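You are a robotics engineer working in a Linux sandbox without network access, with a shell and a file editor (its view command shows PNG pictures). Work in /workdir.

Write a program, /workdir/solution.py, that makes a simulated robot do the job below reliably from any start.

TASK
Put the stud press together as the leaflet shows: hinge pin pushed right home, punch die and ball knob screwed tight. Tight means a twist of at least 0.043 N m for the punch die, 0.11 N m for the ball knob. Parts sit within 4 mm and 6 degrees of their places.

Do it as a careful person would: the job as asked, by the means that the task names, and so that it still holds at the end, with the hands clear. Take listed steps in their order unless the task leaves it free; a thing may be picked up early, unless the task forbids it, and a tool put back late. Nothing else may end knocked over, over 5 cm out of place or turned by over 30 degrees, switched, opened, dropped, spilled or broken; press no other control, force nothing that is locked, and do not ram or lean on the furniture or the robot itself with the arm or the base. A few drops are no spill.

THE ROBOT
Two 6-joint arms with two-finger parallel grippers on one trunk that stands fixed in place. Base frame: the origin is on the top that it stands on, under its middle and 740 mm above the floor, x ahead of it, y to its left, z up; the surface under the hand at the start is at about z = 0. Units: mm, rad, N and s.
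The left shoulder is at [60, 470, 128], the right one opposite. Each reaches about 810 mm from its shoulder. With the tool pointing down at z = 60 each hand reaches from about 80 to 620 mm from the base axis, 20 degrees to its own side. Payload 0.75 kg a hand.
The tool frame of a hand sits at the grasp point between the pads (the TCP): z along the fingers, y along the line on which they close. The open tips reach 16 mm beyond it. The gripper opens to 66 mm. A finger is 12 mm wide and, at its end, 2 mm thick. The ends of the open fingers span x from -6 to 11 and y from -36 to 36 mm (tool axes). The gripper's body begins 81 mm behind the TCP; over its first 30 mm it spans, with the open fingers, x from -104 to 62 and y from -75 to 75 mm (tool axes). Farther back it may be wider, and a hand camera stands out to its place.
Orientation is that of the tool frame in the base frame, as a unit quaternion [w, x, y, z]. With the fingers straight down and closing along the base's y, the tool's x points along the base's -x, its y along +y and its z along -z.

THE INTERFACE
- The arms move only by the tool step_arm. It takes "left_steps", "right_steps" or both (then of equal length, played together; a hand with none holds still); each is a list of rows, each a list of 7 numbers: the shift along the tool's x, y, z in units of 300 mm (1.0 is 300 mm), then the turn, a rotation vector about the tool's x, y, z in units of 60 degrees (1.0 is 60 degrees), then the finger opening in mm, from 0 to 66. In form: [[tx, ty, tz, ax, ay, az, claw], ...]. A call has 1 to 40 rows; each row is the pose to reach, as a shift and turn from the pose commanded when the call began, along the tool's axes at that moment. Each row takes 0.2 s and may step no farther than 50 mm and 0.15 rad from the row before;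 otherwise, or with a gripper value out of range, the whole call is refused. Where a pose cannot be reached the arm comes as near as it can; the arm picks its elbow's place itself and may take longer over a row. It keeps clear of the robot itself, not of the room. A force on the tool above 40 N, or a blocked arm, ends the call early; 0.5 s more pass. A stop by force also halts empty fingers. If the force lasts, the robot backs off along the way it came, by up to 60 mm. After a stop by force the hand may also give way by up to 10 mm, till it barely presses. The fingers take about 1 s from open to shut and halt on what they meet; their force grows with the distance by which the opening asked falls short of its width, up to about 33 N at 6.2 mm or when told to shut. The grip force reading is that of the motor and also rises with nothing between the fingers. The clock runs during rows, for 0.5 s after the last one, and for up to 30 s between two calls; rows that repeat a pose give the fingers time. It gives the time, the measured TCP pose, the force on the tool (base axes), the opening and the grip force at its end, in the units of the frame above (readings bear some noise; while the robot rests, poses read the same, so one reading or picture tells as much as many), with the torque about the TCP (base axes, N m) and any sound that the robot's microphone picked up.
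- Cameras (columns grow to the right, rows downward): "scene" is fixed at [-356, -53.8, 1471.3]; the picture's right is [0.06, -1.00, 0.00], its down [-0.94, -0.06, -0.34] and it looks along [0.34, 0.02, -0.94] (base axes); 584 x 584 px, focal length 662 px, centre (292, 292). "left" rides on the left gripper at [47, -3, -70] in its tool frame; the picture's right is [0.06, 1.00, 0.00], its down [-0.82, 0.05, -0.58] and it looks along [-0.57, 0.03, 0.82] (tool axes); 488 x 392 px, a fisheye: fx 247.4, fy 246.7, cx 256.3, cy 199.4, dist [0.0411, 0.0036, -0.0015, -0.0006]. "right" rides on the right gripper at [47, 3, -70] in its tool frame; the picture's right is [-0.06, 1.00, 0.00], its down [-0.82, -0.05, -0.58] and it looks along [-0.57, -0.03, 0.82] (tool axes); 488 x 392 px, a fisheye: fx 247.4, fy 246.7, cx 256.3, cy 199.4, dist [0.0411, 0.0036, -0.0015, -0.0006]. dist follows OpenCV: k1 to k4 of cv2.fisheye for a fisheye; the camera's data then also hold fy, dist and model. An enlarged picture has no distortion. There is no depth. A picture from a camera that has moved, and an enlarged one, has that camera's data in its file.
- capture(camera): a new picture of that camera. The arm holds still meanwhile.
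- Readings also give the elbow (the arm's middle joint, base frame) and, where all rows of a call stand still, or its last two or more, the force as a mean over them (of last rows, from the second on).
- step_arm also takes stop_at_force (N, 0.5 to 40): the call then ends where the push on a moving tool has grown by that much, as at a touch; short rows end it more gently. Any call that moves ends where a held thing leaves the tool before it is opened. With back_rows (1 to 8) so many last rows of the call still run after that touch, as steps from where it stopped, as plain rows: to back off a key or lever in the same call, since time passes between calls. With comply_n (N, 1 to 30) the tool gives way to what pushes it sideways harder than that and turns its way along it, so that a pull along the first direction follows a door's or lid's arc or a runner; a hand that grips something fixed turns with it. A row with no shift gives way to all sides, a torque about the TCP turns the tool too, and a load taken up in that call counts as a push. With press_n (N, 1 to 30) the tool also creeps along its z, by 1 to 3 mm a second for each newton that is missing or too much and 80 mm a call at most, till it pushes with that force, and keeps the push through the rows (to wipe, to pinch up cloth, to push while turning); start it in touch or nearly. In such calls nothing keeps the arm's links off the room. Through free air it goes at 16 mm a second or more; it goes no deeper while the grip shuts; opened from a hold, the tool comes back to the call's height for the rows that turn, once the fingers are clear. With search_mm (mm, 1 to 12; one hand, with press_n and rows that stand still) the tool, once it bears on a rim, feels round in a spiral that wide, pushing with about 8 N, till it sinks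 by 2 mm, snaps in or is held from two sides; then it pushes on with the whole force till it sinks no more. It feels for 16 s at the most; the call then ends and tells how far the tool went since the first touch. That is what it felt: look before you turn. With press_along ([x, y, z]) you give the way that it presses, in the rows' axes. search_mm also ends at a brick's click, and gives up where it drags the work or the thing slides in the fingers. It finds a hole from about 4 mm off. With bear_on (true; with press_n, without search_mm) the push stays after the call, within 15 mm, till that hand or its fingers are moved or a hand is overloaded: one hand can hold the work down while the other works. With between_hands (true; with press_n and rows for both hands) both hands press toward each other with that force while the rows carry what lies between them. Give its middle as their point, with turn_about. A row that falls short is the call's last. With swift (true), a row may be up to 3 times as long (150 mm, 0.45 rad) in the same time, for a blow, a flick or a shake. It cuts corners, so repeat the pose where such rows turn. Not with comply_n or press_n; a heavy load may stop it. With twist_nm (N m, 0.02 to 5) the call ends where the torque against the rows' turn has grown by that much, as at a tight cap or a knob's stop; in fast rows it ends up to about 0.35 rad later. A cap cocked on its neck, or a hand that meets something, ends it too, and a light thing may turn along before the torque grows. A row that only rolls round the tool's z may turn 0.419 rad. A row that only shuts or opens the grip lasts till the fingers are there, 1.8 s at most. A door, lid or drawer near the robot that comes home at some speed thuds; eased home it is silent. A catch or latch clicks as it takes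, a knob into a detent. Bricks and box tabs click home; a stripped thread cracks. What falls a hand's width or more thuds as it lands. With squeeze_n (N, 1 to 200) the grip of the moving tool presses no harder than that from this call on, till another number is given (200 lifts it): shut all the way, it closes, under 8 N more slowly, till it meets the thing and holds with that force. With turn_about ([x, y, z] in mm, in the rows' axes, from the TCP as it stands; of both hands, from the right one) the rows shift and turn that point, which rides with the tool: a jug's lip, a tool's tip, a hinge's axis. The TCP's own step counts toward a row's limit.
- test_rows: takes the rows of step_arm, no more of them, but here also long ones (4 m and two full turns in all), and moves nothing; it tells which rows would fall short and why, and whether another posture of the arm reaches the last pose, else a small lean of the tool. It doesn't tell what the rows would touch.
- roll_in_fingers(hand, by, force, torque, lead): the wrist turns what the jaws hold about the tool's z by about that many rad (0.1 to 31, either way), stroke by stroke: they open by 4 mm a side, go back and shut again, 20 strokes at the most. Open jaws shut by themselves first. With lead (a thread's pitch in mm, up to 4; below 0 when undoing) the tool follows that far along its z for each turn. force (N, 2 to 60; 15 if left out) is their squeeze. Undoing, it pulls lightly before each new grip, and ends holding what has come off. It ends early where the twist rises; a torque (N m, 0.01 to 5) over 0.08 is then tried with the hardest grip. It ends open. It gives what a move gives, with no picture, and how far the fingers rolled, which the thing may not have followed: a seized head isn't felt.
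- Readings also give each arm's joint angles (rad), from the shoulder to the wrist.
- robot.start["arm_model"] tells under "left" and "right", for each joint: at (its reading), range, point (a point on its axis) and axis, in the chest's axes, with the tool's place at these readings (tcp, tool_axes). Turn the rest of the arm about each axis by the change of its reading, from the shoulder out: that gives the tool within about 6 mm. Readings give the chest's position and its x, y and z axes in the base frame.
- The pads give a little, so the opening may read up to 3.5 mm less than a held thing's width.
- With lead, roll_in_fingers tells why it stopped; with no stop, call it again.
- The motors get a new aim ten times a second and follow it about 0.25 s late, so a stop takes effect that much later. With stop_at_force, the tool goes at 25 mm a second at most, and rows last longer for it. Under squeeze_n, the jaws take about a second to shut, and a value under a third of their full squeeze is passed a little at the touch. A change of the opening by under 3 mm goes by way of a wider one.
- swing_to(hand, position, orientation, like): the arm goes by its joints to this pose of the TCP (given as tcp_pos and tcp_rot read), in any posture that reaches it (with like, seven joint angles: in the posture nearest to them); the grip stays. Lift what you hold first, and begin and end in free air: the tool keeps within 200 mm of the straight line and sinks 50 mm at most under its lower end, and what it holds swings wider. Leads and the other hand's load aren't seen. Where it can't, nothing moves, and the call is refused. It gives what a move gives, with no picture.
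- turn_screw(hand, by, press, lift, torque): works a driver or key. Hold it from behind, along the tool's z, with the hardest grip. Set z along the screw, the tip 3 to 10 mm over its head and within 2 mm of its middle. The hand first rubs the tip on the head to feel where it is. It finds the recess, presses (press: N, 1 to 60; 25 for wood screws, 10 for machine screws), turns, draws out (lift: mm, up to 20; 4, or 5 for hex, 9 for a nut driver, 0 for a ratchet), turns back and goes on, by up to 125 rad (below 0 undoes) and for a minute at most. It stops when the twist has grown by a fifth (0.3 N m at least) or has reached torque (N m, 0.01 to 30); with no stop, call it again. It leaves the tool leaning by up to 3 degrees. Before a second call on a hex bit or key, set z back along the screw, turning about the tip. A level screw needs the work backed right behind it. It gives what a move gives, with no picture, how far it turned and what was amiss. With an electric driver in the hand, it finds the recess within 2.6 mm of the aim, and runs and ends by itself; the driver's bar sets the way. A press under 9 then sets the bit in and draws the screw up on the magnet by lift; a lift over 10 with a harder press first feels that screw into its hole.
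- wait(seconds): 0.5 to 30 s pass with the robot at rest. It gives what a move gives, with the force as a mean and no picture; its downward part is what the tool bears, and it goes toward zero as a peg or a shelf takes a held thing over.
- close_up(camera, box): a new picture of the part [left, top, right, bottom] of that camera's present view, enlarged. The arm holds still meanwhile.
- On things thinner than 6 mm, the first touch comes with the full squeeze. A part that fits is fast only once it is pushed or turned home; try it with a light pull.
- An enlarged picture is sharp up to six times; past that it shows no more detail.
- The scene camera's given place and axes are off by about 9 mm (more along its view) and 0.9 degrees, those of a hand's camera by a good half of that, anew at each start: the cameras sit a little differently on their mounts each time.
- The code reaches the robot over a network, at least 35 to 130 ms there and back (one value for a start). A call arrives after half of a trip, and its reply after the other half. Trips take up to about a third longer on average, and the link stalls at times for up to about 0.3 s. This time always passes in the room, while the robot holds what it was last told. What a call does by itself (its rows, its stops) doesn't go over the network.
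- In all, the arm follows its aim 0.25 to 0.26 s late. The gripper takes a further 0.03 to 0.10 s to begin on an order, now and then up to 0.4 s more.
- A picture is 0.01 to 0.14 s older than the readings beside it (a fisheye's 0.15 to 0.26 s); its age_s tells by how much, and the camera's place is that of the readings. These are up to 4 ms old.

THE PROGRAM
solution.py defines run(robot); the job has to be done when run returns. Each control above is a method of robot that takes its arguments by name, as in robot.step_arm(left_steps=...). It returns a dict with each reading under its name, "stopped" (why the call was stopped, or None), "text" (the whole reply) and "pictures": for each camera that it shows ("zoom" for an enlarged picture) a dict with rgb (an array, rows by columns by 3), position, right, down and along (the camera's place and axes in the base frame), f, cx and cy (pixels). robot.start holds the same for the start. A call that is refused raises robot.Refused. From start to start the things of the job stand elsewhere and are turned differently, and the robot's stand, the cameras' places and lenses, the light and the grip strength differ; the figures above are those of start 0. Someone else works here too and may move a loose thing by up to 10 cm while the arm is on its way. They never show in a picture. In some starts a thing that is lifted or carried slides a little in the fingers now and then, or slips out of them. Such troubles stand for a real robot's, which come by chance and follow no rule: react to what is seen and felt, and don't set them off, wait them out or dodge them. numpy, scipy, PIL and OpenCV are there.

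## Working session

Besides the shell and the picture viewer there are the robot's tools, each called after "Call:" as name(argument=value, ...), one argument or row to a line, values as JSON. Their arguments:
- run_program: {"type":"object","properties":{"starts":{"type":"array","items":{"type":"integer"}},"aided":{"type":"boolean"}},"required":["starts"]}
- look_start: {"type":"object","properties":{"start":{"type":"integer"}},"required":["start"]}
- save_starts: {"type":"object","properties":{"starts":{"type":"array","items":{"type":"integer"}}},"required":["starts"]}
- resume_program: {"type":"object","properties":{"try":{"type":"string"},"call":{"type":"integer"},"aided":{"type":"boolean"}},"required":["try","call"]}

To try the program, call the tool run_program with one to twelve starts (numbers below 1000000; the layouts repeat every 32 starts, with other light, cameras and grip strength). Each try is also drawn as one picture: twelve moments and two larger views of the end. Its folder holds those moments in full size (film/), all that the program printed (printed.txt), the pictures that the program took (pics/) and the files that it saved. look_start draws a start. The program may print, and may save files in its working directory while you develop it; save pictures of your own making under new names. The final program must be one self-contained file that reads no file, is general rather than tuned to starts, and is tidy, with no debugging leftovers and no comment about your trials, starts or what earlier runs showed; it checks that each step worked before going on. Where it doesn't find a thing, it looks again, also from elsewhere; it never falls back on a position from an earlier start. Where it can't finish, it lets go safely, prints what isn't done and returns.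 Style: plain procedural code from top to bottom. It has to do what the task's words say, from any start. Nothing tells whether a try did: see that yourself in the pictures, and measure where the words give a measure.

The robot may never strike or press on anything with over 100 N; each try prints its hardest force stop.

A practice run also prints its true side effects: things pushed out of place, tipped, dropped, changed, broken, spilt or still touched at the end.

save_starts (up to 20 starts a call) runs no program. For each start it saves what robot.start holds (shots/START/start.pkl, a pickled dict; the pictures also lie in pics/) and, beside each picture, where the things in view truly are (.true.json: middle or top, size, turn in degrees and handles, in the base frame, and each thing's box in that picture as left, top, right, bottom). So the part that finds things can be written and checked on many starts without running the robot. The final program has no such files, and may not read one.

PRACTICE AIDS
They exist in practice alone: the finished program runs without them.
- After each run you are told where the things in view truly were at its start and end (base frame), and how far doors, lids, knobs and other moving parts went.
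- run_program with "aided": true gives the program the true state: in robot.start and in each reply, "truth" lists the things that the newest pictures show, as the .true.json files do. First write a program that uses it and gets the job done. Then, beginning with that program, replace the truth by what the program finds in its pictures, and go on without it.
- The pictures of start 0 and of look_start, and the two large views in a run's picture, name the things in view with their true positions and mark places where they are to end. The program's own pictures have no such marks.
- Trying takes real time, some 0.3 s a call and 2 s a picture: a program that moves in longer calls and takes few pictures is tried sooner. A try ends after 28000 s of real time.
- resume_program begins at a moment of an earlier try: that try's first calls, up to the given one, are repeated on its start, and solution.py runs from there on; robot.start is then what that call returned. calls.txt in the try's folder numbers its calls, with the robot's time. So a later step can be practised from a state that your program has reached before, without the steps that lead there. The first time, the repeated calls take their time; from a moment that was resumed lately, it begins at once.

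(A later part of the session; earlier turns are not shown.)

```bash
cd /workdir && cat src/l_steps.py
```

```text
# ---------------------------------------------------------------- putting the parts in

# Where a tip is tried, in turn, round the spot at which the hole seems to be: along the fingers, and across them.
DITHER = [(0, 0), (0, 0), (1, 0), (-1, 0), (0, 0.7), (0, -0.7), (2, 0), (-2, 0), (1, 1), (-1, -1), (1, -1), (-1, 1)]

# The sides, in the frame's axes, from which the knob is watched onto its stud.
KNOB_SIDES = unit([(-0.2, 0.95, 0.25), (-0.5, 0.1, 0.85)])


def tool_for(hand, place, gap=0.0):
    """The tool pose that has the held round part at its place, drawn back along its axis by the gap."""
    T = aimed(place[:3, 2], held_pose(hand)[:3, 0], place[:3, 3])
    return T @ shift(0, 0, gap) @ inv(arms[hand].grip)


def gap_left(hand):
    """How far the held part still has to go."""
    return off_place(arms[hand].held, held_pose(hand))[1]


def bring(hand, gap):
    """Carries the held part to a gap before its place, spun so that the hand has room for the rest of the way.

    With the knob, the wrist arrives wound back, ready to screw.
    """
    arm = arms[hand]
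    tools, cost = rate_place(hand, arm.held, arm.grip, arm.width, (gap, *PARTS[arm.held].gaps))
    if arm.held == "knob":
        cost += 5 * np.abs(rough_joints(hand, tools[:, 0])[:, 5] + 2.4)
    arm.way_out = tools[go_to_best(hand, tools[:, 0], cost), 0]


def hover(hand, place, gap, within=0.5):
    """Holds the round part a gap before its place, right on the axis."""
    settle(hand, tool_for(hand, place, gap), within, 5, 1 - 0.7 * np.abs(place[:3, 2]), arms[hand].grip)


def post_watch(hand, mouth, elevations):
    """Puts the other hand's camera where it sees the held part go in at the mouth, across this hand's line of sight."""
    points = mouth + np.outer([2, 6, 12, 20], place_of(arms[hand].held)[:3, 2])
    go_and_see(other(hand), points, (130, 190), elevations, [arms[hand].held], [dict(hand=hand, q=arms[hand].q)], 80)


def watch_knob(side):
    """Puts the left hand's camera where it sees the stud from this side."""
    points = apply(place_of("knob"), np.outer([-30, -12, -4, 4, 12], EZ))
    go_and_see("left", points, (140, 200), (5, 70), ["knob", "lever"], side=world["frame"][:3, :3] @ side)


def pictures_of(hand, sight):
    """Enlarged pictures of the ball `sight`, from the cameras that show best how the held part goes in."""
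    if arms[hand].held != "knob":
        return [zoom(side, *sight) for side in ([hand] if arms[hand].held == "pin" else HANDS)]
    first = zoom("left", *sight)
    watch_knob(KNOB_SIDES[np.argmin(KNOB_SIDES @ ((camera_pose(first)[:3, 3] - sight[0]) @ world["frame"][:3, :3]))])
    return [first, zoom("left", *sight)]


def line_up(hand, gap, sight):
    """Holds the round part a gap before its place, as the cameras see it. Returns the place to aim at.

    While the ram is above the spring, it is aimed at the spring's middle.
    """
    arm = arms[hand]
    for _ in range(3):
        views = pictures_of(hand, sight)
        anchors, place = gauge(hand, views), place_of(arm.held)
        if arm.held == "ram" and gap > 85:
            place[:2, 3] = follow_spring(views, anchors)
        miss = offset(held_pose(hand), tool_for(hand, place, gap) @ arm.grip)
        hover(hand, place, gap)
        if norm(np.cross(miss[:3], place[:3, 2])) < 2.5 and norm(miss[3:]) < 0.04:
            break
    return place


def follow_spring(views, anchors):
    """Where the spring's middle stands now."""
    doubt = np.diag([3, 3, 0.3, 0.003, 0.003, 0.01]) ** 2
    world["spring"], share = home_in("spring", views, [world["spring"]], grid(5, 0.8), doubt, *anchors)
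    if share < 0.3 or off_place("spring", world["spring"])[0] > 7:
        forget("spring")
        raise Setback("the spring has left its place")
    return world["spring"][:2, 3]


def gap_seen(hand, sight):
    """How far the held part still has to go, as the cameras see it, where the thing that it goes on may give way."""
    arm = arms[hand]
    grips = arm.grip, arm.sure_grip
    gauge(hand, pictures_of(hand, sight))
    gap = gap_left(hand)
    arm.grip, arm.sure_grip = grips
    return gap


def probe(hand, place, mouth, depths):
    """Pushes the held part's tip in by each of the depths in turn. Tells whether it followed."""
    for depth in depths:
        slide(hand, tool_for(hand, place, mouth - depth), 2)
        if gap_left(hand) > mouth - 2.2 - (depth - depths[0]):
            return False
    return True


def thread_in(hand, mouth, depths, sight):
    """Gets the held part's tip into the hole that it meets at the gap `mouth`, trying until it goes in."""
    name = arms[hand].held
    for x, y in DITHER:
        place = line_up(hand, mouth + 4, sight)
        if x or y:
            sideways = aimed(place[:3, 2], tool_pose(hand)[:3, 2])[:3, :2]
            place = moved(place, *sideways @ (1.5 * x if name == "pin" else x, y))
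            hover(hand, place, mouth + 4)
        if probe(hand, place, mouth, depths) and (name != "knob" or gap_seen(hand, sight) < mouth - 1.8):
            return
        slide(hand, moved(tool_pose(hand), *(mouth + 5 - gap_left(hand)) * place[:3, 2]), 2.5, lean=True)
    raise Setback(f"the {name} does not go in")


def feed(hand, gaps):
    """Moves the held part on along its axis, and makes sure that it follows."""
    for gap in gaps:
        slide(hand, tool_for(hand, place_of(arms[hand].held), gap), 2.5)
        if gap_left(hand) > gap + 5:
            raise Setback(f"the {arms[hand].held} sticks")


def confirm(name, short=2.5):
    """Looks whether a part that was let go sits at its place."""
    locate(name)
    if not in_place(name, short):
        raise Setback(f"the {name} does not sit right")


def screw_home(hand, start, squeeze, twist, lead, plenty):
    """Turns what is between the fingers clockwise, stroke by stroke from the tool pose `start`, until it is tight.

    It is tight when it has met the twist again and again, or when it has been given more turn (`plenty`, in rad)
    than its thread can take and drags between the pads. The hand follows by `lead` mm a turn.
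    """
    arm, firm, drags = arms[hand], 0, []
    holding, arm.held, arm.way_out = arm.held, None, back(start, 40)
    for _ in range(24):
        if not holding:
            roll(hand, rough_joints(hand, start)[5] - arm.q[5])
            settle(hand, start, 1.0, 3)
            set_fingers(hand, 0, lean=True, squeeze_n=squeeze)
        if arm.gap < arm.wide - 24:
            raise Setback("there is nothing to turn between the fingers")
        before, holding = arm.q[5], False
        met = "torque" in (roll(hand, 2.7 - before, 0.1, twist_nm=twist)["stopped"] or "")
        turned = arm.q[5] - before
        drags.append(abs(arm.torque @ tool_pose(hand)[:3, 2]))
        open_up(hand)
        firm, plenty = (firm + 1 + (turned < 0.9)) * met, plenty - turned
        if firm >= 4 or plenty < (0 if np.mean(drags[-3:]) > np.mean(drags[:3]) + 0.055 else -20):
            return
        start = back(start, -lead * turned / (2 * np.pi))
    raise Setback("the thread does not come tight")


def fit_cup():
    hand, mouth = fetch("cup"), apply(world["frame"], ANVIL_TOP * EZ)
    bring(hand, 24)
    post_watch(hand, mouth, (5, 35))
    thread_in(hand, 15, [6], (mouth + 8 * EZ, 38))
    feed(hand, (4, -0.5))
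    let_go(hand)
    confirm("cup")


def fit_spring():
    hand, mouth = fetch("spring"), place_of("spring")[:3, 3]
    bring(hand, 18)
    post_watch(hand, mouth, (35, 55))
    line_up(hand, 6, (mouth + 12 * EZ, 40))
    slide(hand, tool_for(hand, place_of("spring"), -1.5), 2.5)
    let_go(hand)
    confirm("spring")


def fit_ram():
    hand, seat = fetch("ram"), place_of("spring")[:3, 3]
    bring(hand, 108)
    post_watch(hand, seat + 30 * EZ, (28, 48))
    thread_in(hand, 87.7, [4.5, 9], (seat + 44 * EZ, 50))
    slide(hand, moved(tool_pose(hand), z=68 - gap_left(hand)), 2)
    slide(hand, tool_for(hand, place_of("ram"), 64), 2)
    thread_in(hand, 57.7, [4.5, 9], (seat + 20 * EZ, 50))
    feed(hand, (40, 28, 15, 1))
    let_go(hand)
    note_frame(world["frame"])
    confirm("ram")


def ram_lift(hand):
    """How far the ram stands above its place, as the hand over it sees it."""
    T = place_of("ram")
    view = zoom(hand, apply(T, (0, 0, 80)), 45)
    doubt = np.diag([0.5, 0.5, 4, 0.004, 0.004, 0.03]) ** 2
    seen, _ = home_in("ram", [view], [T], np.outer(np.arange(-2, 13, 0.8), EZ), doubt, *anchored([view], "frame"))
    return seen[2, 3] - T[2, 3]


def fit_punch():
    """One hand holds the punch die up into the ram; the other turns the ram down onto it."""
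    place, engaged = place_of("punch"), in_place("punch", 6)
    if engaged:
        hand = PARTS["punch"].hand
        take(hand, "punch", *stage("punch"))
    else:
        hand = fetch("punch")
        bring(hand, 16)
        post_watch(hand, place[:3, 3] - 8.5 * EZ, (5, 35))
        line_up(hand, 13, (place[:3, 3] - 14 * EZ, 38))
    turner = other(hand)
    tools = world["ram"] @ SPINS @ back(across(92, 0), 6)
    leaning = turn(unit(np.cross(tools[0, :3, 3] - SHOULDER[turner], EZ)), 10 * DEG)
    leaning = pose(leaning[:3, :3] @ tools[:, :3, :3], tools[:, :3, 3])
    cost = rate_poses(turner, approach(leaning), surroundings(turner, ["ram"]), 40, want=8, need=0.5)
    best = np.argmin(cost + np.abs(rough_joints(turner, tools)[:, 5]))
    tool = last_look(turner, "ram", leaning[best], 40)[1] @ inv(world["ram"]) @ tools[best]
    if not engaged:
        slide(hand, tool_for(hand, place, 4), 2)
        hover(hand, place, 4)
        for radius in (1.2, 2, 2.8, 3.6, None):
            if ram_lift(turner) < 2.5:
                break
            if radius is None:
                raise Setback("the punch does not go in")
            circle(hand, tool_for(hand, place, 4), EZ, radius)
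    slide(hand, moved(tool_pose(hand), z=gap_left(hand) + 1), 2)
    arms[turner].wide, arms[turner].way_out = 40, tool_pose(turner)
    reach_in(turner, moved(tool, z=2))
    arms[hand].held, arms[hand].way_out = None, back(tool_pose(hand), 40)
    world["punch"] = place
    start = moved(tool, z=2) @ turn(EZ, -2.6 - arms[turner].q[5])
    screw_home(turner, start, 200, 0.12, 0, 30)
    withdraw(turner)
    let_go(hand)
    park(turner)
    refind_frame(hand, world["frame"])
    confirm("punch", 1.2)


def watch_lever(side, elevations):
    """A picture from the left hand, from this side, of the held lever's eye and of the hinge."""
    hinge = apply(world["frame"], HINGE)
    if side is not None:
        points = apply(world["frame"], HINGE + [[0, 0, 15], [0, 0, 25], [20, 0, 25], [-14, 0, 8]])
        go_and_see("left", points, (140, 200), elevations, ["lever"], side=world["frame"][:3, :3] @ side)
    return zoom("left", [hinge + 10 * EZ, apply(held_pose("right"), (85, 0, 0))], 30)


def slot_lever(hand, place):
    """Gets the held lever's eye down between the cheeks, dipping it by a turn of the wrist."""
    arm = arms[hand]
    bring(hand, 50)
    slide(hand, moved(place, z=28) @ inv(arm.grip), 8)
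    settle(hand, moved(place, z=27) @ inv(arm.grip), 1.5, 3, pivot=arm.grip)
    for count, aside in enumerate((0, 0, 0.4, 0, -0.4, 0.8, 0, -0.8, 1.2, 0, -1.2, 0.4)):
        sides = [(None, None)] if count % 3 else [(EY, (5, 35)), ((-0.8, 0, 0.6), (20, 60))]
        gauge(hand, [watch_lever(*side) for side in sides])
        above = moved(place @ shift(0, 0, aside), z=27) @ inv(arm.grip)
        settle(hand, above, 0.3, 6, 0.15 + 0.85 * np.abs(place[:3, 2]), arm.grip)
        tool = tool_pose(hand)
        dip = -12.5 / np.cross(tool[:3, 2], (held_pose(hand) - tool)[:3, 3])[2]
        roll(hand, dip, 0.03)
        if held_pose(hand)[2, 3] < place[2, 3] + 18.5 and abs(arm.torque @ tool[:3, 2]) < 0.3:
            slide(hand, moved(place, z=1) @ inv(arm.grip), 2, pivot=arm.grip)
            if gap_left(hand) < 6:
                return
            slide(hand, above, 3, lean=True, pivot=arm.grip)
        else:
            roll(hand, -dip, 0.05)
    raise Setback("the lever does not go between the cheeks")


def work_pin_in(hand):
    """Pushes the held pin on, too lightly to tip the frame, and twists it to and fro so that it does not bind."""
    place, beat, goal = place_of("pin"), np.arange(1, 33), arms[hand].goal
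    twists = place @ turn(EZ, 0.14 * np.sin(beat * np.pi / 4)) @ inv(place)
    aims = [pushing(hand, tool, -4 * place[:3, 2], tool[:3, 3]) for tool in twists @ tool_for(hand, place, gap_left(hand) - 2)]
    drive(hand, goal + (aims - goal) * np.minimum(beat / 4, 1)[:, None], lean=True)


def run_pin_through(holder, pinner, place):
    """Works the pin through the lever's eye and the far cheek. Where it stalls, the eye is led round in a circle."""
    for radius in (1.5, 1.5, 1.5, 2.5, 2.5, 3.5, 3.5, 4.5, 2.5, 2.5):
        gap = gap_left(pinner)
        if gap > 5:
            work_pin_in(pinner)
        if gap < 12:
            return
        if gap_left(pinner) > gap - 2:
            circle(holder, place @ inv(arms[holder].grip), place[:3, 2], radius)
    raise Setback("the pin does not go through the lever")


def fit_lever():
    """One hand holds the lever between the cheeks; the other runs the hinge pin through them."""
    locate("pin")
    pin_tool, pin_grasp = stage("pin")
    holder, pinner = fetch("lever"), PARTS["pin"].hand
    place, hinge = place_of("lever") @ turn(EZ, 2 * DEG), apply(world["frame"], HINGE)
    slot_lever(holder, place)
    take(pinner, "pin", pin_tool, pin_grasp)
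    lift(pinner)
    for side in (EY, None, None):
        gauge(holder, [watch_lever(side, (0, 25))])
        miss = norm((held_pose(holder) - place)[:3, 3] @ place[:3, :2])
        settle(holder, place @ inv(arms[holder].grip), 0.6, 5, pivot=arms[holder].grip)
        if miss < 1.5:
            break
    bring(pinner, 55)
    thread_in(pinner, 38.6, [9], (hinge + 28 * place_of("pin")[:3, 2], 48))
    run_pin_through(holder, pinner, place)
    let_go(pinner)
    let_go(holder)
    confirm("lever")


def fit_pin():
    """Pushes the hinge pin right home with the shut fingertips."""
    hand, place = PARTS["pin"].hand, place_of("pin")
    for push in (8, 10, 12):
        if not in_place("pin", 26):
            break
        tools = (place @ shift(0, 0, 56.2) @ SPINS[:, None] @ across(0, [0, 15, -15]) @ shift(0, 0, -16)).reshape(-1, 4, 4)
        ways = np.stack([moved(tools, *gap * place[:3, 2]) for gap in (35, 0)], 1)
        cost = rate_poses(hand, ways, surroundings(hand, ["pin"]), 0, want=10, need=0)
        arms[hand].way_out, tool = ways[go_to_best(hand, ways[:, 0], cost, opening=0)]
        near = moved(tool, *(off_place("pin", world["pin"])[1] + 6) * place[:3, 2])
        slide(hand, near, 6)
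        settle(hand, near, 1.0, 3)
        slide(hand, moved(tool, *-push * place[:3, 2]), 2)
        withdraw(hand)
        world["pin"] = place
        locate("pin")
        if in_place("pin", 1.0):
            return
    raise Setback("the pin is not home")


def show_hole(hand):
    """Shows the held knob to the other hand's camera and notes where its hole is. Tells how far that is off the tool's axis."""
    arm, watcher = arms[hand], other(hand)
    poses = aimed(unit((0.2, 1, 0.35)), -EZ, (300, -130, 340)) @ SPINS
    go_to_best(hand, poses, rate_poses(hand, poses[:, None], surroundings(hand), load=load_of(hand)))
    T = held_pose(hand)
    go_and_see(watcher, [T[:3, 3] + 16 * tool_pose(hand)[:3, 2]], (130, 170), (5, 40), ["knob"], side=tool_pose(hand)[:3, 2])
    view = zoom(watcher, T[:3, 3], 32)
    shifts = grid(10, 1, facing(camera_pose(view), T[:3, 3]))
    seen, _ = home_in("knob", [view], [T], shifts, np.diag([4, 4, 4, 0.002, 0.002, 0.002]) ** 2, slack=0.1)
    hole = find_hole(view, seen[:3, 3], tool_pose(hand)[:3, 1])
    hole = tool_pose(hand)[:3, 1] if hole is None else hole
    arm.grip = arm.sure_grip = inv(tool_pose(hand)) @ aimed(-hole, T[:3, 0], T[:3, 3])
    return angle_between(hole, tool_pose(hand)[:3, 2])


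def knob_stroke(hand, point):
    """The tool pose, at this point and along the stud, from which a long stroke starts with the fingers level."""
    tools = aimed(-place_of("knob")[:3, 2], np.array([EZ, -EZ]), point)
    wrist = rough_joints(hand, tools)[:, 5]
    return tools[np.argmin(np.where(wrist > -2.9, wrist, np.inf))]


def reach_for_knob(hand):
    """Puts the open fingers round the knob on its stud. Returns the tool pose."""
    park(other(hand))
    tool, _ = last_look(hand, "knob", knob_stroke(hand, apply(world["knob"], 3 * EZ)), 46)
    arms[hand].wide, arms[hand].way_out = 46, back(tool, 45)
    reach_in(hand, tool)
    return tool


def swing_straight(hand):
    """Swings the lever by its knob, about the hinge, into the frame's middle plane."""
    hinge = world["frame"] @ shift(*HINGE)
    swing = hinge @ turn(EZ, -azimuth((inv(hinge) @ place_of("knob"))[:3, 3])) @ inv(hinge)
    slide(hand, swing @ tool_pose(hand, arms[hand].goal), 1.5, lean=True, rest=1)
    note_frame(world["frame"])


def fit_knob():
    hand = PARTS["knob"].hand
    if in_place("knob", 10):
        start = reach_for_knob(hand)
    else:
        fetch("knob")
        if show_hole(hand) > 9 * DEG:
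            raise Setback("the knob's hole points aside")
        bring(hand, 40)
        slide(hand, tool_for(hand, place_of("knob"), 21), 5)
        watch_knob(KNOB_SIDES[0])
        thread_in(hand, 11.3, [8], (apply(place_of("knob"), -2 * EZ), 45))
        swing_straight(hand)
        arms[hand].wide, world["knob"] = 46, place_of("knob")
        start = knob_stroke(hand, tool_for(hand, world["knob"], 6.5)[:3, 3])
    screw_home(hand, start, PARTS["knob"].squeeze, 0.14, 1.0, 56)
    withdraw(hand)
    confirm("knob", 4)


def lever_sway(hand):
    """Notes how the lever stands, and tells how far its knob is beside the frame's middle plane."""
    place = place_of("lever")
    park(other(hand))
    views, axes = two_views(hand, "lever", place, 25, (30, 80)), np.kron(np.eye(2), place[:3, :3])
    doubt = axes @ np.diag([0.5, 0.5, 0.5, 0.005, 0.03, 0.002]) ** 2 @ axes.T
    T, share = home_in("lever", views, place @ SWAYS, grid(4, 1.3, place, range(-3, 4)), doubt, *anchored(views, "frame", 0.01))
    if share < 0.4:
        raise Setback("the lever cannot be made out")
    world["lever"] = T
    world["knob"] = place_of("knob")
    return abs((inv(world["frame"]) @ world["knob"])[1, 3])


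def straighten_lever():
    """Sees to it that the lever is left in the middle of its play."""
    hand = PARTS["knob"].hand
    for limit in (2, 2.2, 2.5, 3):
        if lever_sway(hand) < limit:
            return
        reach_for_knob(hand)
        set_fingers(hand, 0, squeeze_n=PARTS["knob"].squeeze)
        swing_straight(hand)
        let_go(hand)
    raise Setback("the lever does not stand straight")


# ---------------------------------------------------------------- the job

STEPS = {"cup": fit_cup, "spring": fit_spring, "ram": fit_ram, "punch": fit_punch, "lever": fit_lever, "pin": fit_pin,
         "knob": fit_knob}
SIDES = {"left": (["die tray", "cup", "spring", "ram", "punch", "pin"], (150, 230, 0)),
         "right": (["lever tray", "lever", "knob"], (130, -210, 0))}


def look_round():
    """Finds the frame, learns the arms' errors from it, and finds all the other things."""
    if "leaflet" not in world:
        park("right")
        find_frame("left")
        for hand in HANDS:
            study_frame(hand, 6)
            park(hand)
        find_leaflet()
    for hand, (names, centre) in SIDES.items():
        names = [name for name in names if name not in world and (name not in mislaid or "tray" in name)]
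        if names:
            seek(hand, names, np.array(centre))


def assemble():
    """Does whatever is left of the job."""
    look_round()
    if not mounted:
        set_frame()
    for name, step in STEPS.items():
        if name not in mounted:
            locate(name)
            if name in ("punch", "pin", "knob") or not in_place(name):
                step()
            mounted.append(name)
            note_frame(world["frame"])
    straighten_lever()
    # Screwing the knob on works the pin loose.
    mounted.remove("pin")
    locate("pin")
    fit_pin()
    mounted.append("pin")


def run(robot):
    link.robot = robot
    take_readings(robot.start)
    for hand in HANDS:
        as_view(hand, robot.start["pictures"][hand])
    finish(robot)


def finish(robot):
    for attempt in range(16):
        try:
            if attempt:
                clear_hands()
                if "leaflet" in world:
                    refind_frame("left", world["frame"])
            assemble()
            clear_hands()
            print("The stud press is put together.")
            return
        except (Setback, robot.Refused) as trouble:
            print("Setback:", trouble)
    try:
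        clear_hands()
    except (Setback, robot.Refused) as trouble:
        print("Setback:", trouble)
    print("Not done:", ", ".join(name for name in STEPS if name not in mounted) or "the last checks")
```

```bash
cd /workdir && cat src/j_frame.py && cat dev/harness.py | head -150 && cat dev/all.py dev/core.py dev/ed.py dev/sh.sh
```

```text
# ---------------------------------------------------------------- setting the frame to rights

# The frame is too heavy to lift. It is slid to where both hands reach all of it, and turned about its pivot.
WORK_YAW, WORK_SPOT = -50 * DEG, np.array([180.0, 15.0, 0.0])
PIVOT = shift(-48, 0, 0)
SPANNER_PLAY = 51 * DEG
LOOSE = ("ram", "punch", "pin", "knob")


def footprint(yaws):
    """Points on the rim of the frame's foot, from its pivot, at each of the yaws."""
    rim = FRAME_OUTLINE["edges"][:, :3]
    return apply(turn(EZ, yaws) @ inv(PIVOT), rim[rim[:, 2] < 5][::3] * (1, 1, 0) + 6 * EZ).reshape(-1, 3)


def plan_frame():
    """Where the frame's pivot should go, by what angle to turn it there, and the loose parts in the way."""
    here, yaw = (world["frame"] @ PIVOT)[:3, 3], azimuth(world["frame"][:3, 0])
    loose = [name for name in LOOSE if name in world]
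    fixed = obstacles(["frame", "table", *loose])
    short, plans = wrap(WORK_YAW - yaw), []
    for angle in (short, short - 2 * np.pi * np.sign(short)):
        swept = footprint(yaw + np.linspace(0, angle, int(abs(angle) / 0.15) + 2))
        for spot_ in [here, *(WORK_SPOT + grid(50, 10))]:
            way = [footprint(yaw) + here + (spot_ - here) * share for share in (0.3, 0.6)]
            points = np.vstack([swept + spot_] + way)
            cost = 60 * ramp(distance_to(fixed, swept + spot_, 25).min(), 22, -8) ** 2 + 1.5 * abs(angle)
            cost += 8 * (norm(spot_ - WORK_SPOT) / 40) ** 2 + 0.05 * norm(spot_ - here) + 9 * (norm(spot_ - here) > 0)
            cost += 60 * ramp(norm((spot_ + 48 * heading(WORK_YAW) - SHOULDER["right"])[:2]), 485, 525) ** 2
            blocking = [name for name in loose
                        if distance_to(placed(MODELS[name]["solids"], world[name]), points, 20).min() < 16]
            plans.append((cost + 12 * len(blocking), spot_, angle, blocking, points))
    return min(plans, key=lambda plan_: plan_[0])[1:]


def refind_frame(hand, guess):
    """Finds the frame again near the guess, after it has moved."""
    guesses = guess @ PIVOT @ turn(EZ, np.arange(-32, 33, 8) * DEG) @ inv(PIVOT)
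    for _ in range(3):
        world["frame"] = guess
        go_to_best(hand, *viewpoints(hand, apply(guess, (-40, 0, 100)), (260, 320), (25, 55)), rest=2)
        del world["frame"]
        if search_frame(snap(hand), guesses, 40):
            return
    find_frame(hand)


def turn_frame(angle):
    """Turns the frame on the spot, with the open fingers as a spanner across its arm."""
    pivot = world["frame"] @ PIVOT
    hand = nearer_hand(pivot[:3, 3])
    roll = angle + np.sign(angle) * SPANNER_PLAY
    tools = pivot @ shift(0, 0, 147) @ turn(EZ, np.array([0, np.pi])) @ turn(EX, np.pi)
    ends = rough_joints(hand, tools)[:, 5, None] - [0, roll]
    tool = tools[go_to_best(hand, back(tools, 45), np.abs(ends).max(1), opening=66)]
    settle(hand, back(tool, 45), 2, 3)
    slide(hand, tool, 10)
    for part in np.linspace(0, roll, int(abs(roll) / 0.9) + 2)[1:]:
        sunk = tool[2, 3] + tool_pose(hand, arms[hand].goal)[2, 3] - tool_pose(hand)[2, 3]
        slide(hand, moved(tool, z=max(sunk - tool[2, 3], -10)) @ turn(EZ, -part), 15, lean=True)
    slide(hand, tool_pose(hand) @ turn(EZ, np.sign(angle) * (SPANNER_PLAY - 0.05)), 15)
    guess = standing(*tool_pose(hand)[:2, 3], 0, azimuth(pivot[:3, 0]) + angle) @ inv(PIVOT)
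    slide(hand, back(tool_pose(hand), 45), 10)
    refind_frame(hand, guess)
    park(hand)


def drag_frame(way):
    """Slides the frame by its anvil, low enough not to tip it."""
    tools = (world["frame"] @ SPINS[:, None] @ back(across(27, [-45, -55]), 9)).reshape(-1, 4, 4)
    costs = {}
    for hand in HANDS:
        costs[hand] = rate_poses(hand, approach(tools), surroundings(hand), 56, want=8, need=0.5)
        costs[hand] += rate_poses(hand, approach(moved(tools, *way)), surroundings(hand, ["frame"]), 56, need=3)
        costs[hand] += 0.2 * np.abs(tools[:, :3, 1] @ way)
    hand = min(HANDS, key=lambda side: costs[side].min())
    tool = tools[go_to_best(hand, back(tools, 45), costs[hand], opening=56)]
    arms[hand].wide, arms[hand].way_out = 56, back(tool, 45)
    settle(hand, back(tool, 45), 2.5, 2)
    reach_in(hand, tool)
    drive(hand, [], 0, rest=1, squeeze_n=200)
    start, force = tool_pose(hand), 10.0
    for _ in range(12):
        here = tool_pose(hand)
        left = way - (here - start)[:3, 3] * (1, 1, 0)
        if norm(left) < 6 or force > 30 or arms[hand].gap < 30:
            break
        ahead = moved(start, *way - left + unit(left) * min(norm(left) - 3, 10))
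        aim = pushing(hand, ahead, force * unit(left) + 4 * EZ, here[:3, 3])
        if drive(hand, np.linspace(arms[hand].goal, aim, 7)[1:], lean=True)["stopped"]:
            break
        force += 2.5 * (norm((tool_pose(hand) - here)[:3, 3]) < 5)
    gone = (tool_pose(hand) - start)[:3, 3] * (1, 1, 0)
    guess = moved(world["frame"] @ turn(EZ, 0.0075 * gone @ world["frame"][:3, 1]), *gone)
    let_go(hand)
    refind_frame(hand, guess)
    park(hand)


def can_take(name, frame):
    """Tells whether a loose part could be taken, if the frame stood so and the other parts were gone."""
    stand, world["frame"] = world["frame"], frame
    ways = [(hand, grasp) for grasp in PARTS[name].shifting for hand in HANDS]
    possible = any(rate_grasp(hand, name, world[name], grasp, LOOSE)[0] < 45 for hand, grasp in ways)
    world["frame"] = stand
    return possible


def set_frame():
    """Brings the frame to its working stand, after shifting the loose parts that it would hit or hem in."""
    passed = np.zeros((0, 3))
    for _ in range(10):
        spot_, angle, blocking, swept = plan_frame()
        way = spot_ - (world["frame"] @ PIVOT)[:3, 3]
        if norm(way) < 14 and abs(angle) < 7 * DEG:
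            break
        stand = standing(*spot_, azimuth(world["frame"][:3, 0]) + angle) @ inv(PIVOT)
        blocking += [name for name in LOOSE if name in world and not can_take(name, stand) and can_take(name, world["frame"])]
        if blocking:
            locate(blocking[0])
            if not restage(blocking[0], swept):
                make_room(blocking[0], swept)
            park_both()
            continue
        passed = np.vstack([passed, swept])
        if norm(way) > 14:
            drag_frame(way)
        else:
            turn_frame(np.clip(angle, -1.8, 1.8))
    for hand in HANDS[::-1]:
        study_frame(hand, 1)
        park(hand)
    for name in ("die tray", "lever tray"):
        if distance_to(placed(MODELS[name]["solids"], world[name]), passed, 20).min(initial=20) < 14:
            look_closely(name, world[name])

import sys,traceback
DEV=SimpleNamespace(n=0,t=0,truth={},last=None,t0=time.time(),depth=0,cps=0)
def fm(x):
    if isinstance(x,(float,np.floating)): return round(float(x),2)
    if isinstance(x,np.ndarray): return x.round(1).tolist() if x.size<8 else 'at'+str(x[:3,3].round(1).tolist()) if x.shape==(4,4) else f'<{x.shape}>'
    if isinstance(x,(list,tuple)): return [fm(y) for y in x] if len(x)<14 else '<list>'
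    if isinstance(x,dict): return '<d>'
    if isinstance(x,SimpleNamespace): return '<g>'
    if isinstance(x,np.bool_): return bool(x)
    return x
def log(*a):
    with open('log.txt','a') as f: print(f'[{DEV.n} {DEV.t:.0f}s]'+' '*DEV.depth,*[fm(x) for x in a],file=f)
NAMES={'stud press frame':'frame','cup die':'cup','return spring':'spring','press lever':'lever','hinge pin':'pin','punch die':'punch','ball knob':'knob','stud press leaflet':'leaflet'}
def _note(r):
    for t in r.get('truth') or []: DEV.truth[NAMES.get(t['name'],t['name'])]=t
    if 't' in r: DEV.t=r['t']
    DEV.last=r
def extra(r): return [l for l in r['text'].split('\n') if l and not l.strip().startswith(('stops so far','left_','right_','chest','t:','left joints','right joints'))]
class Proxy:
    def __init__(s,r): s.r=r; s.start=r.start; s.Refused=r.Refused; _note(r.start)
    def __getattr__(s,k):
        def f(**kw):
            if DEV.t>DEV.max_t: raise Abort('out of time')
            DEV.n+=1
            try: r=getattr(s.r,k)(**kw)
            except s.Refused as e: log('REFUSED',k,e,chain()); raise
            _note(r)
            if 'left_tcp_pos' in r:
                with open('moves.pkl','ab') as f: pickle.dump((DEV.n,k,kw,{a:b for a,b in r.items() if a not in('pictures','truth','text')}),f)
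            if k not in('capture','close_up') and (extra(r) or r.get('stopped')): log('   >',k,str({a:b for a,b in kw.items() if 'steps' not in a}),r.get('stopped'),str([x for x in extra(r) if not r.get('stopped') or r['stopped'][:30] not in x]))
            return r
        return f
def chain(): return '>'.join(f.name for f in traceback.extract_stack() if f.name in globals() and f.name not in('run','finish','assemble','chain','g'))
class Abort(BaseException): pass
DEV.max_setbacks=6; DEV.max_t=3000; DEV.setbacks=0
def _sb(s,m):
    Exception.__init__(s,m); log('!!! SETBACK',m,chain()); DEV.setbacks+=1
    if DEV.setbacks>=DEV.max_setbacks: raise Abort('too many setbacks')
Setback.__init__=_sb
_as_view=as_view
def as_view(hand,picture):
    v=_as_view(hand,picture); v['n']=DEV.n
    os.makedirs('views',exist_ok=True)
    pickle.dump(dict(v,rgb=picture['rgb'],truth=dict(DEV.truth),world=dict(world),arms={h:dict(vars(a)) for h,a in arms.items()}),open(f'views/{DEV.n:04d}.pkl','wb'))
    return v
def checkpoint(tag,**more):
    pickle.dump(dict(n=DEV.n,arms={h:vars(a) for h,a in arms.items()},world=world,survey=vars(survey),truth=DEV.truth,more=more,mounted=list(mounted),mislaid=mislaid),open(f'cp_{tag}.pkl','wb')); log('CHECKPOINT',tag,'call',DEV.n,'real',round(time.time()-DEV.t0),'cpu',round(time.process_time()))
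def restore(path):
    d=pickle.load(open(path,'rb')); DEV.n=d['n']; DEV.truth=d['truth']
    for h in HANDS: vars(arms[h]).update(d['arms'][h])
    world.clear(); world.update(d['world']); vars(survey).update(d['survey']); mounted[:]=d.get('mounted',[]); mislaid.update(d.get('mislaid',{}))
    return d['more']
def st(h,tag='',ref=None):
    a=arms[h]; T=tool_pose(h); F=world['frame']
    log(tag,h[0],'tcp(frame)',apply(inv(F),T[:3,3]).round(1),'lag',(offset(T,tool_pose(h,a.goal))*[1,1,1,57,57,57]).round(1),'F',(a.force@F[:3,:3]).round(1),'T',(a.torque@F[:3,:3]).round(2),'gap',a.gap,a.squeeze)
def true_frame():
    t=DEV.truth['frame']; return standing(*t['centre'][:2],0,(t['yaw']-90)*DEG)@inv(FRAME_MIDDLE)
def start(robot,cp=None):
    link.robot=Proxy(robot)
    if 'left_tcp_pos' in robot.start: take_readings(robot.start)
    S=pickle.load(open(os.path.dirname(cp)+'/lens.pkl','rb')) if cp else {h:{k:v for k,v in robot.start['pictures'][h].items() if k!='rgb'} for h in HANDS}
    DEV.lens=S; pickle.dump(S,open('lens.pkl','wb'))
    if cp:
        m=restore(cp)
        if "left_tcp_pos" in robot.start: take_readings(robot.start)
        return m
    for h in HANDS: as_view(h,robot.start['pictures'][h])
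def report(h):
    log(h,'offs',(arms[h].errors[JOINT_LINKS]*57.3).round(2),'mount',(arms[h].errors[-6:]*[1,1,1,57,57,57]).round(1),'frame err',(offset(true_frame(),world['frame'])[[0,1,5]]*[1,1,57]).round(1) if 'frame' in DEV.truth else '',str([(round(float(s['share']),2),round(float(s['misfit']),1)) for s in survey.sightings if s['hand']==h]))
def tr(n):
    if n not in DEV.truth or 'frame' not in DEV.truth: return ''
    t=DEV.truth[n]; return f"TRUE {t['centre']} in frame {apply(inv(true_frame()),t['centre']).round(1).tolist()} yaw {t['yaw']} tilt {t['tilt']}"
def rel(*names):
    link.robot.capture(camera='scene')
    for n in names: log('   ',n,tr(n))
def held(h):
    a=arms[h]
    if not a.held: return ''
    o=off_place(a.held,held_pose(h)); return f"{a.held} aside {o[0]:.1f} gap {o[1]:.1f} tilt {o[2]/DEG:.1f} lag {(offset(tool_pose(h),tool_pose(h,a.goal))[:3]@world['frame'][:3,:3]).round(1)} fingers {a.gap}"
def traced(name,after=lambda r,*a,**k: r,enter=False):
    f=globals()[name]
    def g(*a,**k):
        if enter: log('>>',name,*[x for x in a if not isinstance(x,(np.ndarray,SimpleNamespace)) or getattr(x,'size',99)<4]); DEV.depth+=1
        try: r=f(*a,**k)
        finally: DEV.depth-=enter
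        if after: log(name,after(r,*a,**k))
        return r
    globals()[name]=g
    for k_,v in STEPS.items():
        if v is f: STEPS[k_]=g
def where(n):
    if n not in world: return None
    o=off_place(n,world[n]) if n in PLACES else (99,0,0)
    return (apply(world[n],MODELS[n]['middle']),'z',world[n][:3,2].round(2).tolist(),f'aside {o[0]:.1f} gap {o[1]:.1f} tilt {o[2]/DEG:.1f}' if o[0]<25 else '',tr(n))
traced('spot',lambda r,n,*a,**k:str((n,[(round(float(x[1]),2),round(float(x[2]),2),apply(x[3],MODELS[n]['middle']).round().tolist()) for x in r[:2]])))
traced('look_closely',lambda r,n,*a:(n,r,where(n)))
traced('inspect',lambda r,n,*a:(n,r,where(n)))
traced('still_there',lambda r,n,*a:(n,r))
traced('search_frame',lambda r,*a:(r,round(float(survey.sightings[-1]['share']),2) if r else '',(world['frame']@PIVOT)[:2,3] if r else '',azimuth(world['frame'][:3,0])/DEG if r else ''))
traced('choose_grasp',lambda r,n,T:(n,r[0],(r[2].price,r[2].opening,'tool z',r[1][:3,2]) if r[2] else ''))
traced('plan_frame',lambda r:(r[0],r[1]/DEG,r[2]))
traced('take',lambda r,h,*a:(arms[h].gap,arms[h].squeeze),True)
traced('gauge',lambda r,h,*a,**k:held(h))
traced('hover',lambda r,h,*a,**k:held(h))
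traced('feed',lambda r,h,*a,**k:held(h))
traced('work_pin_in',lambda r,h,*a,**k:held(h))
traced('thread_in',lambda r,h,*a,**k:held(h),True)
traced('slot_lever',lambda r,h,*a,**k:held(h),True)
traced('roll',lambda r,h,a,*b,**k:(h,a,'q5',arms[h].q[5],'T',float(arms[h].torque@tool_pose(h)[:3,2]),'gap',arms[h].gap,arms[h].squeeze,'tcp',apply(inv(world['frame']),tool_pose(h)[:3,3])))
traced('gap_seen'); traced('ram_lift'); traced('show_hole',lambda r,h:r/DEG); traced('circle',lambda r,h,t,a,rad:(h,rad))
traced('find_hole',lambda r,*a:None if r is None else r.round(2).tolist())
for _n in 'make_room seek set_frame drag_frame turn_frame restage put_down locate screw_home clear_hands let_go bring fit_cup fit_spring fit_ram fit_punch fit_lever fit_pin fit_knob straighten_lever reach_for_knob'.split(): traced(_n,None,True)
def checkpointed(name,tag):
    f=globals()[name]
    def g(*a,**k):
        r=f(*a,**k); DEV.cps+=1; checkpoint(tag(*a)); return r
    globals()[name]=g
_look_round=look_round
def look_round():
    first='leaflet' not in world; _look_round()
    if first: report('left'); report('right'); checkpoint('seen')
checkpointed('set_frame',lambda:'frame')
_note_frame=note_frame
def note_frame(T):
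    _note_frame(T)
    if sys._getframe(1).f_code.co_name=='assemble': checkpoint(mounted[-1])
_home_in=home_in
def home_in(name,views,guesses,shifts,doubt,cameras=None,slack=1.0):
    T,sh=_home_in(name,views,guesses,shifts,doubt,cameras,slack)
    if len(views)<=2:
        log('     fit',name,[v['n'] for v in views],round(float(sh),2),'moved',(offset(guesses[0],T)*[1,1,1,57,57,57]).round(1))
        os.makedirs('fits',exist_ok=True)
        for v,c in zip(views,cameras or [camera_pose(v) for v in views]): cv2.imwrite(f'fits/{v["n"]:04d}_{name}.jpg',draw(v,c,[(MODELS[name],T)],1,scr=screens(v,[name])))
    return T,sh
_settle=settle
def settle(hand,target,within=0.8,tries=6,weights=(1,1,1),pivot=np.eye(4)):
    n=DEV.n; m0=offset(tool_pose(hand)@pivot,target@pivot); r=_settle(hand,target,within,tries,weights,pivot); m=offset(tool_pose(hand)@pivot,target@pivot)
    with open('settle.txt','a') as f: print(n,hand[0],within,tries,DEV.n-n,r,round(norm(m0[:3]*weights),1),round(norm(m[:3]*weights),1),arms[hand].drag.round(2),file=f)
    return r
def whole(robot,cp=None):
    start(robot,cp)
    try: finish(robot)
    except Abort as e: log('ABORT',str(e)); print('ABORT',e); DEV.max_t=1e9
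    except Exception: log(traceback.format_exc()); print(traceback.format_exc()[-300:])
    log('END',mounted,'real',round(time.time()-DEV.t0),'cpu',round(time.process_time())); rel(*PLACES)

def sway_(): return (inv(world['frame'])@place_of('knob'))[:3,3].round(1).tolist()
traced('anchors_for',lambda r,n,v:(n,r[1],sway_() if n in('knob',) else ''))
_swing=swing_straight
def run(robot): whole(robot)
import glob,pickle,sys,time,os,json
for _f in sorted(glob.glob('/workdir/src/[a-z]_*.py')): exec(compile(open(_f).read(),_f,'exec'))
exec(open('/workdir/dev/tools.py').read())
def load(run,n=None,state=True):
    if n is None: return [load(run,int(f[-8:-4]),False) for f in sorted(glob.glob(f'/workdir/runs/{run}/views/*.pkl'))]
    v=pickle.load(open(f'/workdir/runs/{run}/views/{n:04d}.pkl','rb')); v['raw']=v['rgb']; v['rgb']=balanced(v['rgb'],list(v['arms'][v['hand']].get('greens',[])))
    if state: setstate(v)
    return v
def setstate(v):
    for h in HANDS: vars(arms[h]).update(v['arms'][h])
    world.clear(); world.update(v['world'])
def setcp(run,tag):
    d=pickle.load(open(f'/workdir/runs/{run}/cp_{tag}.pkl','rb'))
    for h in HANDS: vars(arms[h]).update(d['arms'][h])
    world.clear(); world.update(d['world']); vars(survey).update(d['survey']); mounted[:]=d.get('mounted',[])
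    if 'job' in globals(): vars(job).update(d['job'])
    if int(run[:3])<=15:
        for g in survey.sightings: g['pose']=g['pose']@shift(0,0,-1.8)
        adjust()
    return d
def tframe(v): t=v['truth']['frame']; return standing(*t['centre'][:2],0,(t['yaw']-90)*DEG)@inv(FRAME_MIDDLE)
def label(im,t): cv2.putText(im,str(t),(4,16),0,0.55,(0,255,255),2); return im
def logged(run):
    V={v['n']:v for v in load(run)}; out={}
    for l in open(f'/workdir/runs/{run}/log.txt'):
        w=l.split()
        if len(w)>3 and w[3]=='sweep': out.setdefault(w[2],[]).append(V[int(w[0][1:])])
        if len(w)>3 and w[2]=='close': out.setdefault(w[3],[]).append(V[int(w[0][1:])])
    return out
def pic(v,sc=1,t=''): return label(cv2.resize(np.clip(v['rgb'],0,255).astype(np.uint8)[...,::-1].copy(),None,fx=sc,fy=sc,interpolation=cv2.INTER_AREA),t)
def sub(f,a,b,n=1):
    f='/workdir/'+f; s=open(f).read(); assert s.count(a)>=1,(f,a); open(f,'w').write(s.replace(a,b) if n==0 else s.replace(a,b,n))
def cut(f,a,b,new):
    f='/workdir/'+f; s=open(f).read(); i=s.index(a); j=s.index(b,i+1) if b else len(s); open(f,'w').write(s[:i]+new+s[j:])
def add(f,t): open('/workdir/'+f,'a').write(t)
#!/bin/bash
# sh.sh run from to [grep -v pattern]
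P="${4:-  fit \|spot\|hover}"
grep -v "$P" /workdir/runs/$1/log.txt | grep -v 'None ..stops so far' | cut -c1-${W:-210} | awk -v a=$2 -v b=$3 '{n=substr($1,2)+0; if(n>=a&&n<=b)print}'
```

```bash
cd /workdir && for s in 71 72 73 68 70 64 74 65 67; do echo "== $s"; grep END runs/051_start$s/log.txt | cut -c1-150; done; python3 dev/stat.py 051
```

```text
== 71
[755 1462s] END ['cup', 'spring', 'ram', 'punch', 'lever', 'knob', 'pin'] real 2323 cpu 116
== 72
[638 1439s] END ['cup', 'spring', 'ram', 'punch', 'lever', 'knob', 'pin'] real 2120 cpu 122
== 73
[609 1368s] END ['cup', 'spring', 'ram', 'punch', 'lever', 'knob', 'pin'] real 2141 cpu 124
== 68
[527 1258s] END ['cup', 'spring', 'ram', 'punch', 'lever', 'knob', 'pin'] real 1944 cpu 101
== 70
[704 1455s] END ['cup', 'spring', 'ram', 'punch', 'lever', 'knob', 'pin'] real 2206 cpu 116
== 64
[752 1870s] END ['cup', 'spring', 'ram', 'punch', 'lever', 'knob', 'pin'] real 2546 cpu 279
== 74
[613 1338s] END ['cup', 'spring', 'ram', 'punch', 'lever', 'knob', 'pin'] real 1933 cpu 114
== 65
[657 1424s] END ['cup', 'spring', 'ram', 'punch', 'lever', 'knob', 'pin'] real 2150 cpu 147
== 67
[611 1432s] END ['cup', 'spring', 'ram', 'punch', 'lever', 'knob', 'pin'] real 2123 cpu 112
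64 S S [seen 274] Rpi D T T T [fram 192] cu2 [cup 71] [spri 59] S ra2 ra1 [ram 316] Rpu o [punc 278] sl1 pi1 w w [leve 152] P [pin 48] Rkn h27. !! h0.2 kn2 [knob 369] P
65 S S [seen 162] Rpi !! D T T T [fram 184] cu2 [cup 68] [spri 53] ra3 ra2 [ram 96] Rpu [punc 259] S !! S sl1 pi3 w w [leve 234] P [pin 32] h0.4 kn3 [knob 273] P
66 S S [seen 198] D D T D T [fram 186] Rcu !! [fram 100] S !! [fram 302] S !! [fram 276] S !! [fram 284] S !! [fram 284] S !!
67 S S [seen 172] Rpi D D T T [fram 219] cu1 [cup 68] [spri 55] ra1 ra1 [ram 86] Rpu [punc 271] sl1 pi3 w w w [leve 157] P [pin 41] h0.2 kn3 [knob 269] P
68 S S [seen 169] T [fram 46] cu1 [cup 57] [spri 51] ra2 ra1 [ram 91] Rpu [punc 263] sl1 pi1 w w w [leve 151] P [pin 53] Rkn h0.4 kn3 [knob 295] P
70 S S [seen 203] T [fram 54] cu3 [cup 72] [spri 48] ra1 ra1 [ram 92] Rpu [punc 285] Rpi sl1 pi15 w w [leve 292] P [pin 38] Rkn h0.1 kn3 [knob 324] P
71 S S [seen 173] D T T [fram 107] cu1 [cup 61] [spri 57] ra2 ra2 [ram 88] Rpu [punc 289] sl1 pi20 w w [leve 300] P [pin 37] h0.4 kn3 [knob 296] P
72 S S [seen 149] Rpi ROOM Rra Rpi !! D T T [fram 220] cu1 [cup 51] [spri 56] ra2 ra1 [ram 84] Rpu [punc 264] Rpi sl2 pi1 w w w [leve 225] P [pin 32] h0.2 kn3 [knob 295] P
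73 S S [seen 175] D T D T [fram 139] cu1 [cup 54] [spri 57] ra1 ra1 [ram 77] Rpu [punc 298] sl2 pi1 w w o w w [leve 179] P [pin 38] h0.6 kn3 [knob 266] P
74 S S [seen 177] T T [fram 69] cu1 [cup 62] [spri 56] ra2 ra1 [ram 83] Rpu [punc 251] sl1 pi1 w w [leve 152] P [pin 34] Rkn !! S h0.2 kn3 [knob 371] P
75 S S [seen 182] D T T [fram 141] cu1 [cup 67] [spri 53] !! S ra1 ra1 [ram 117] Rpu [punc 298] S Rpi !! S Rle S Rle Rle Rle !! Rle Rle Rle Rle !! Rle Rle !! S Rle Rle !!
77 S S [seen 180] D T T [fram 113] cu2 [cup 73] [spri 52] ra4 ra4 [ram 109] Rpu S Rpu ROOM !! Rpu ROOM !! !! Rpu ROOM !! Rpu ROOM !! Rpu ROOM !!
```

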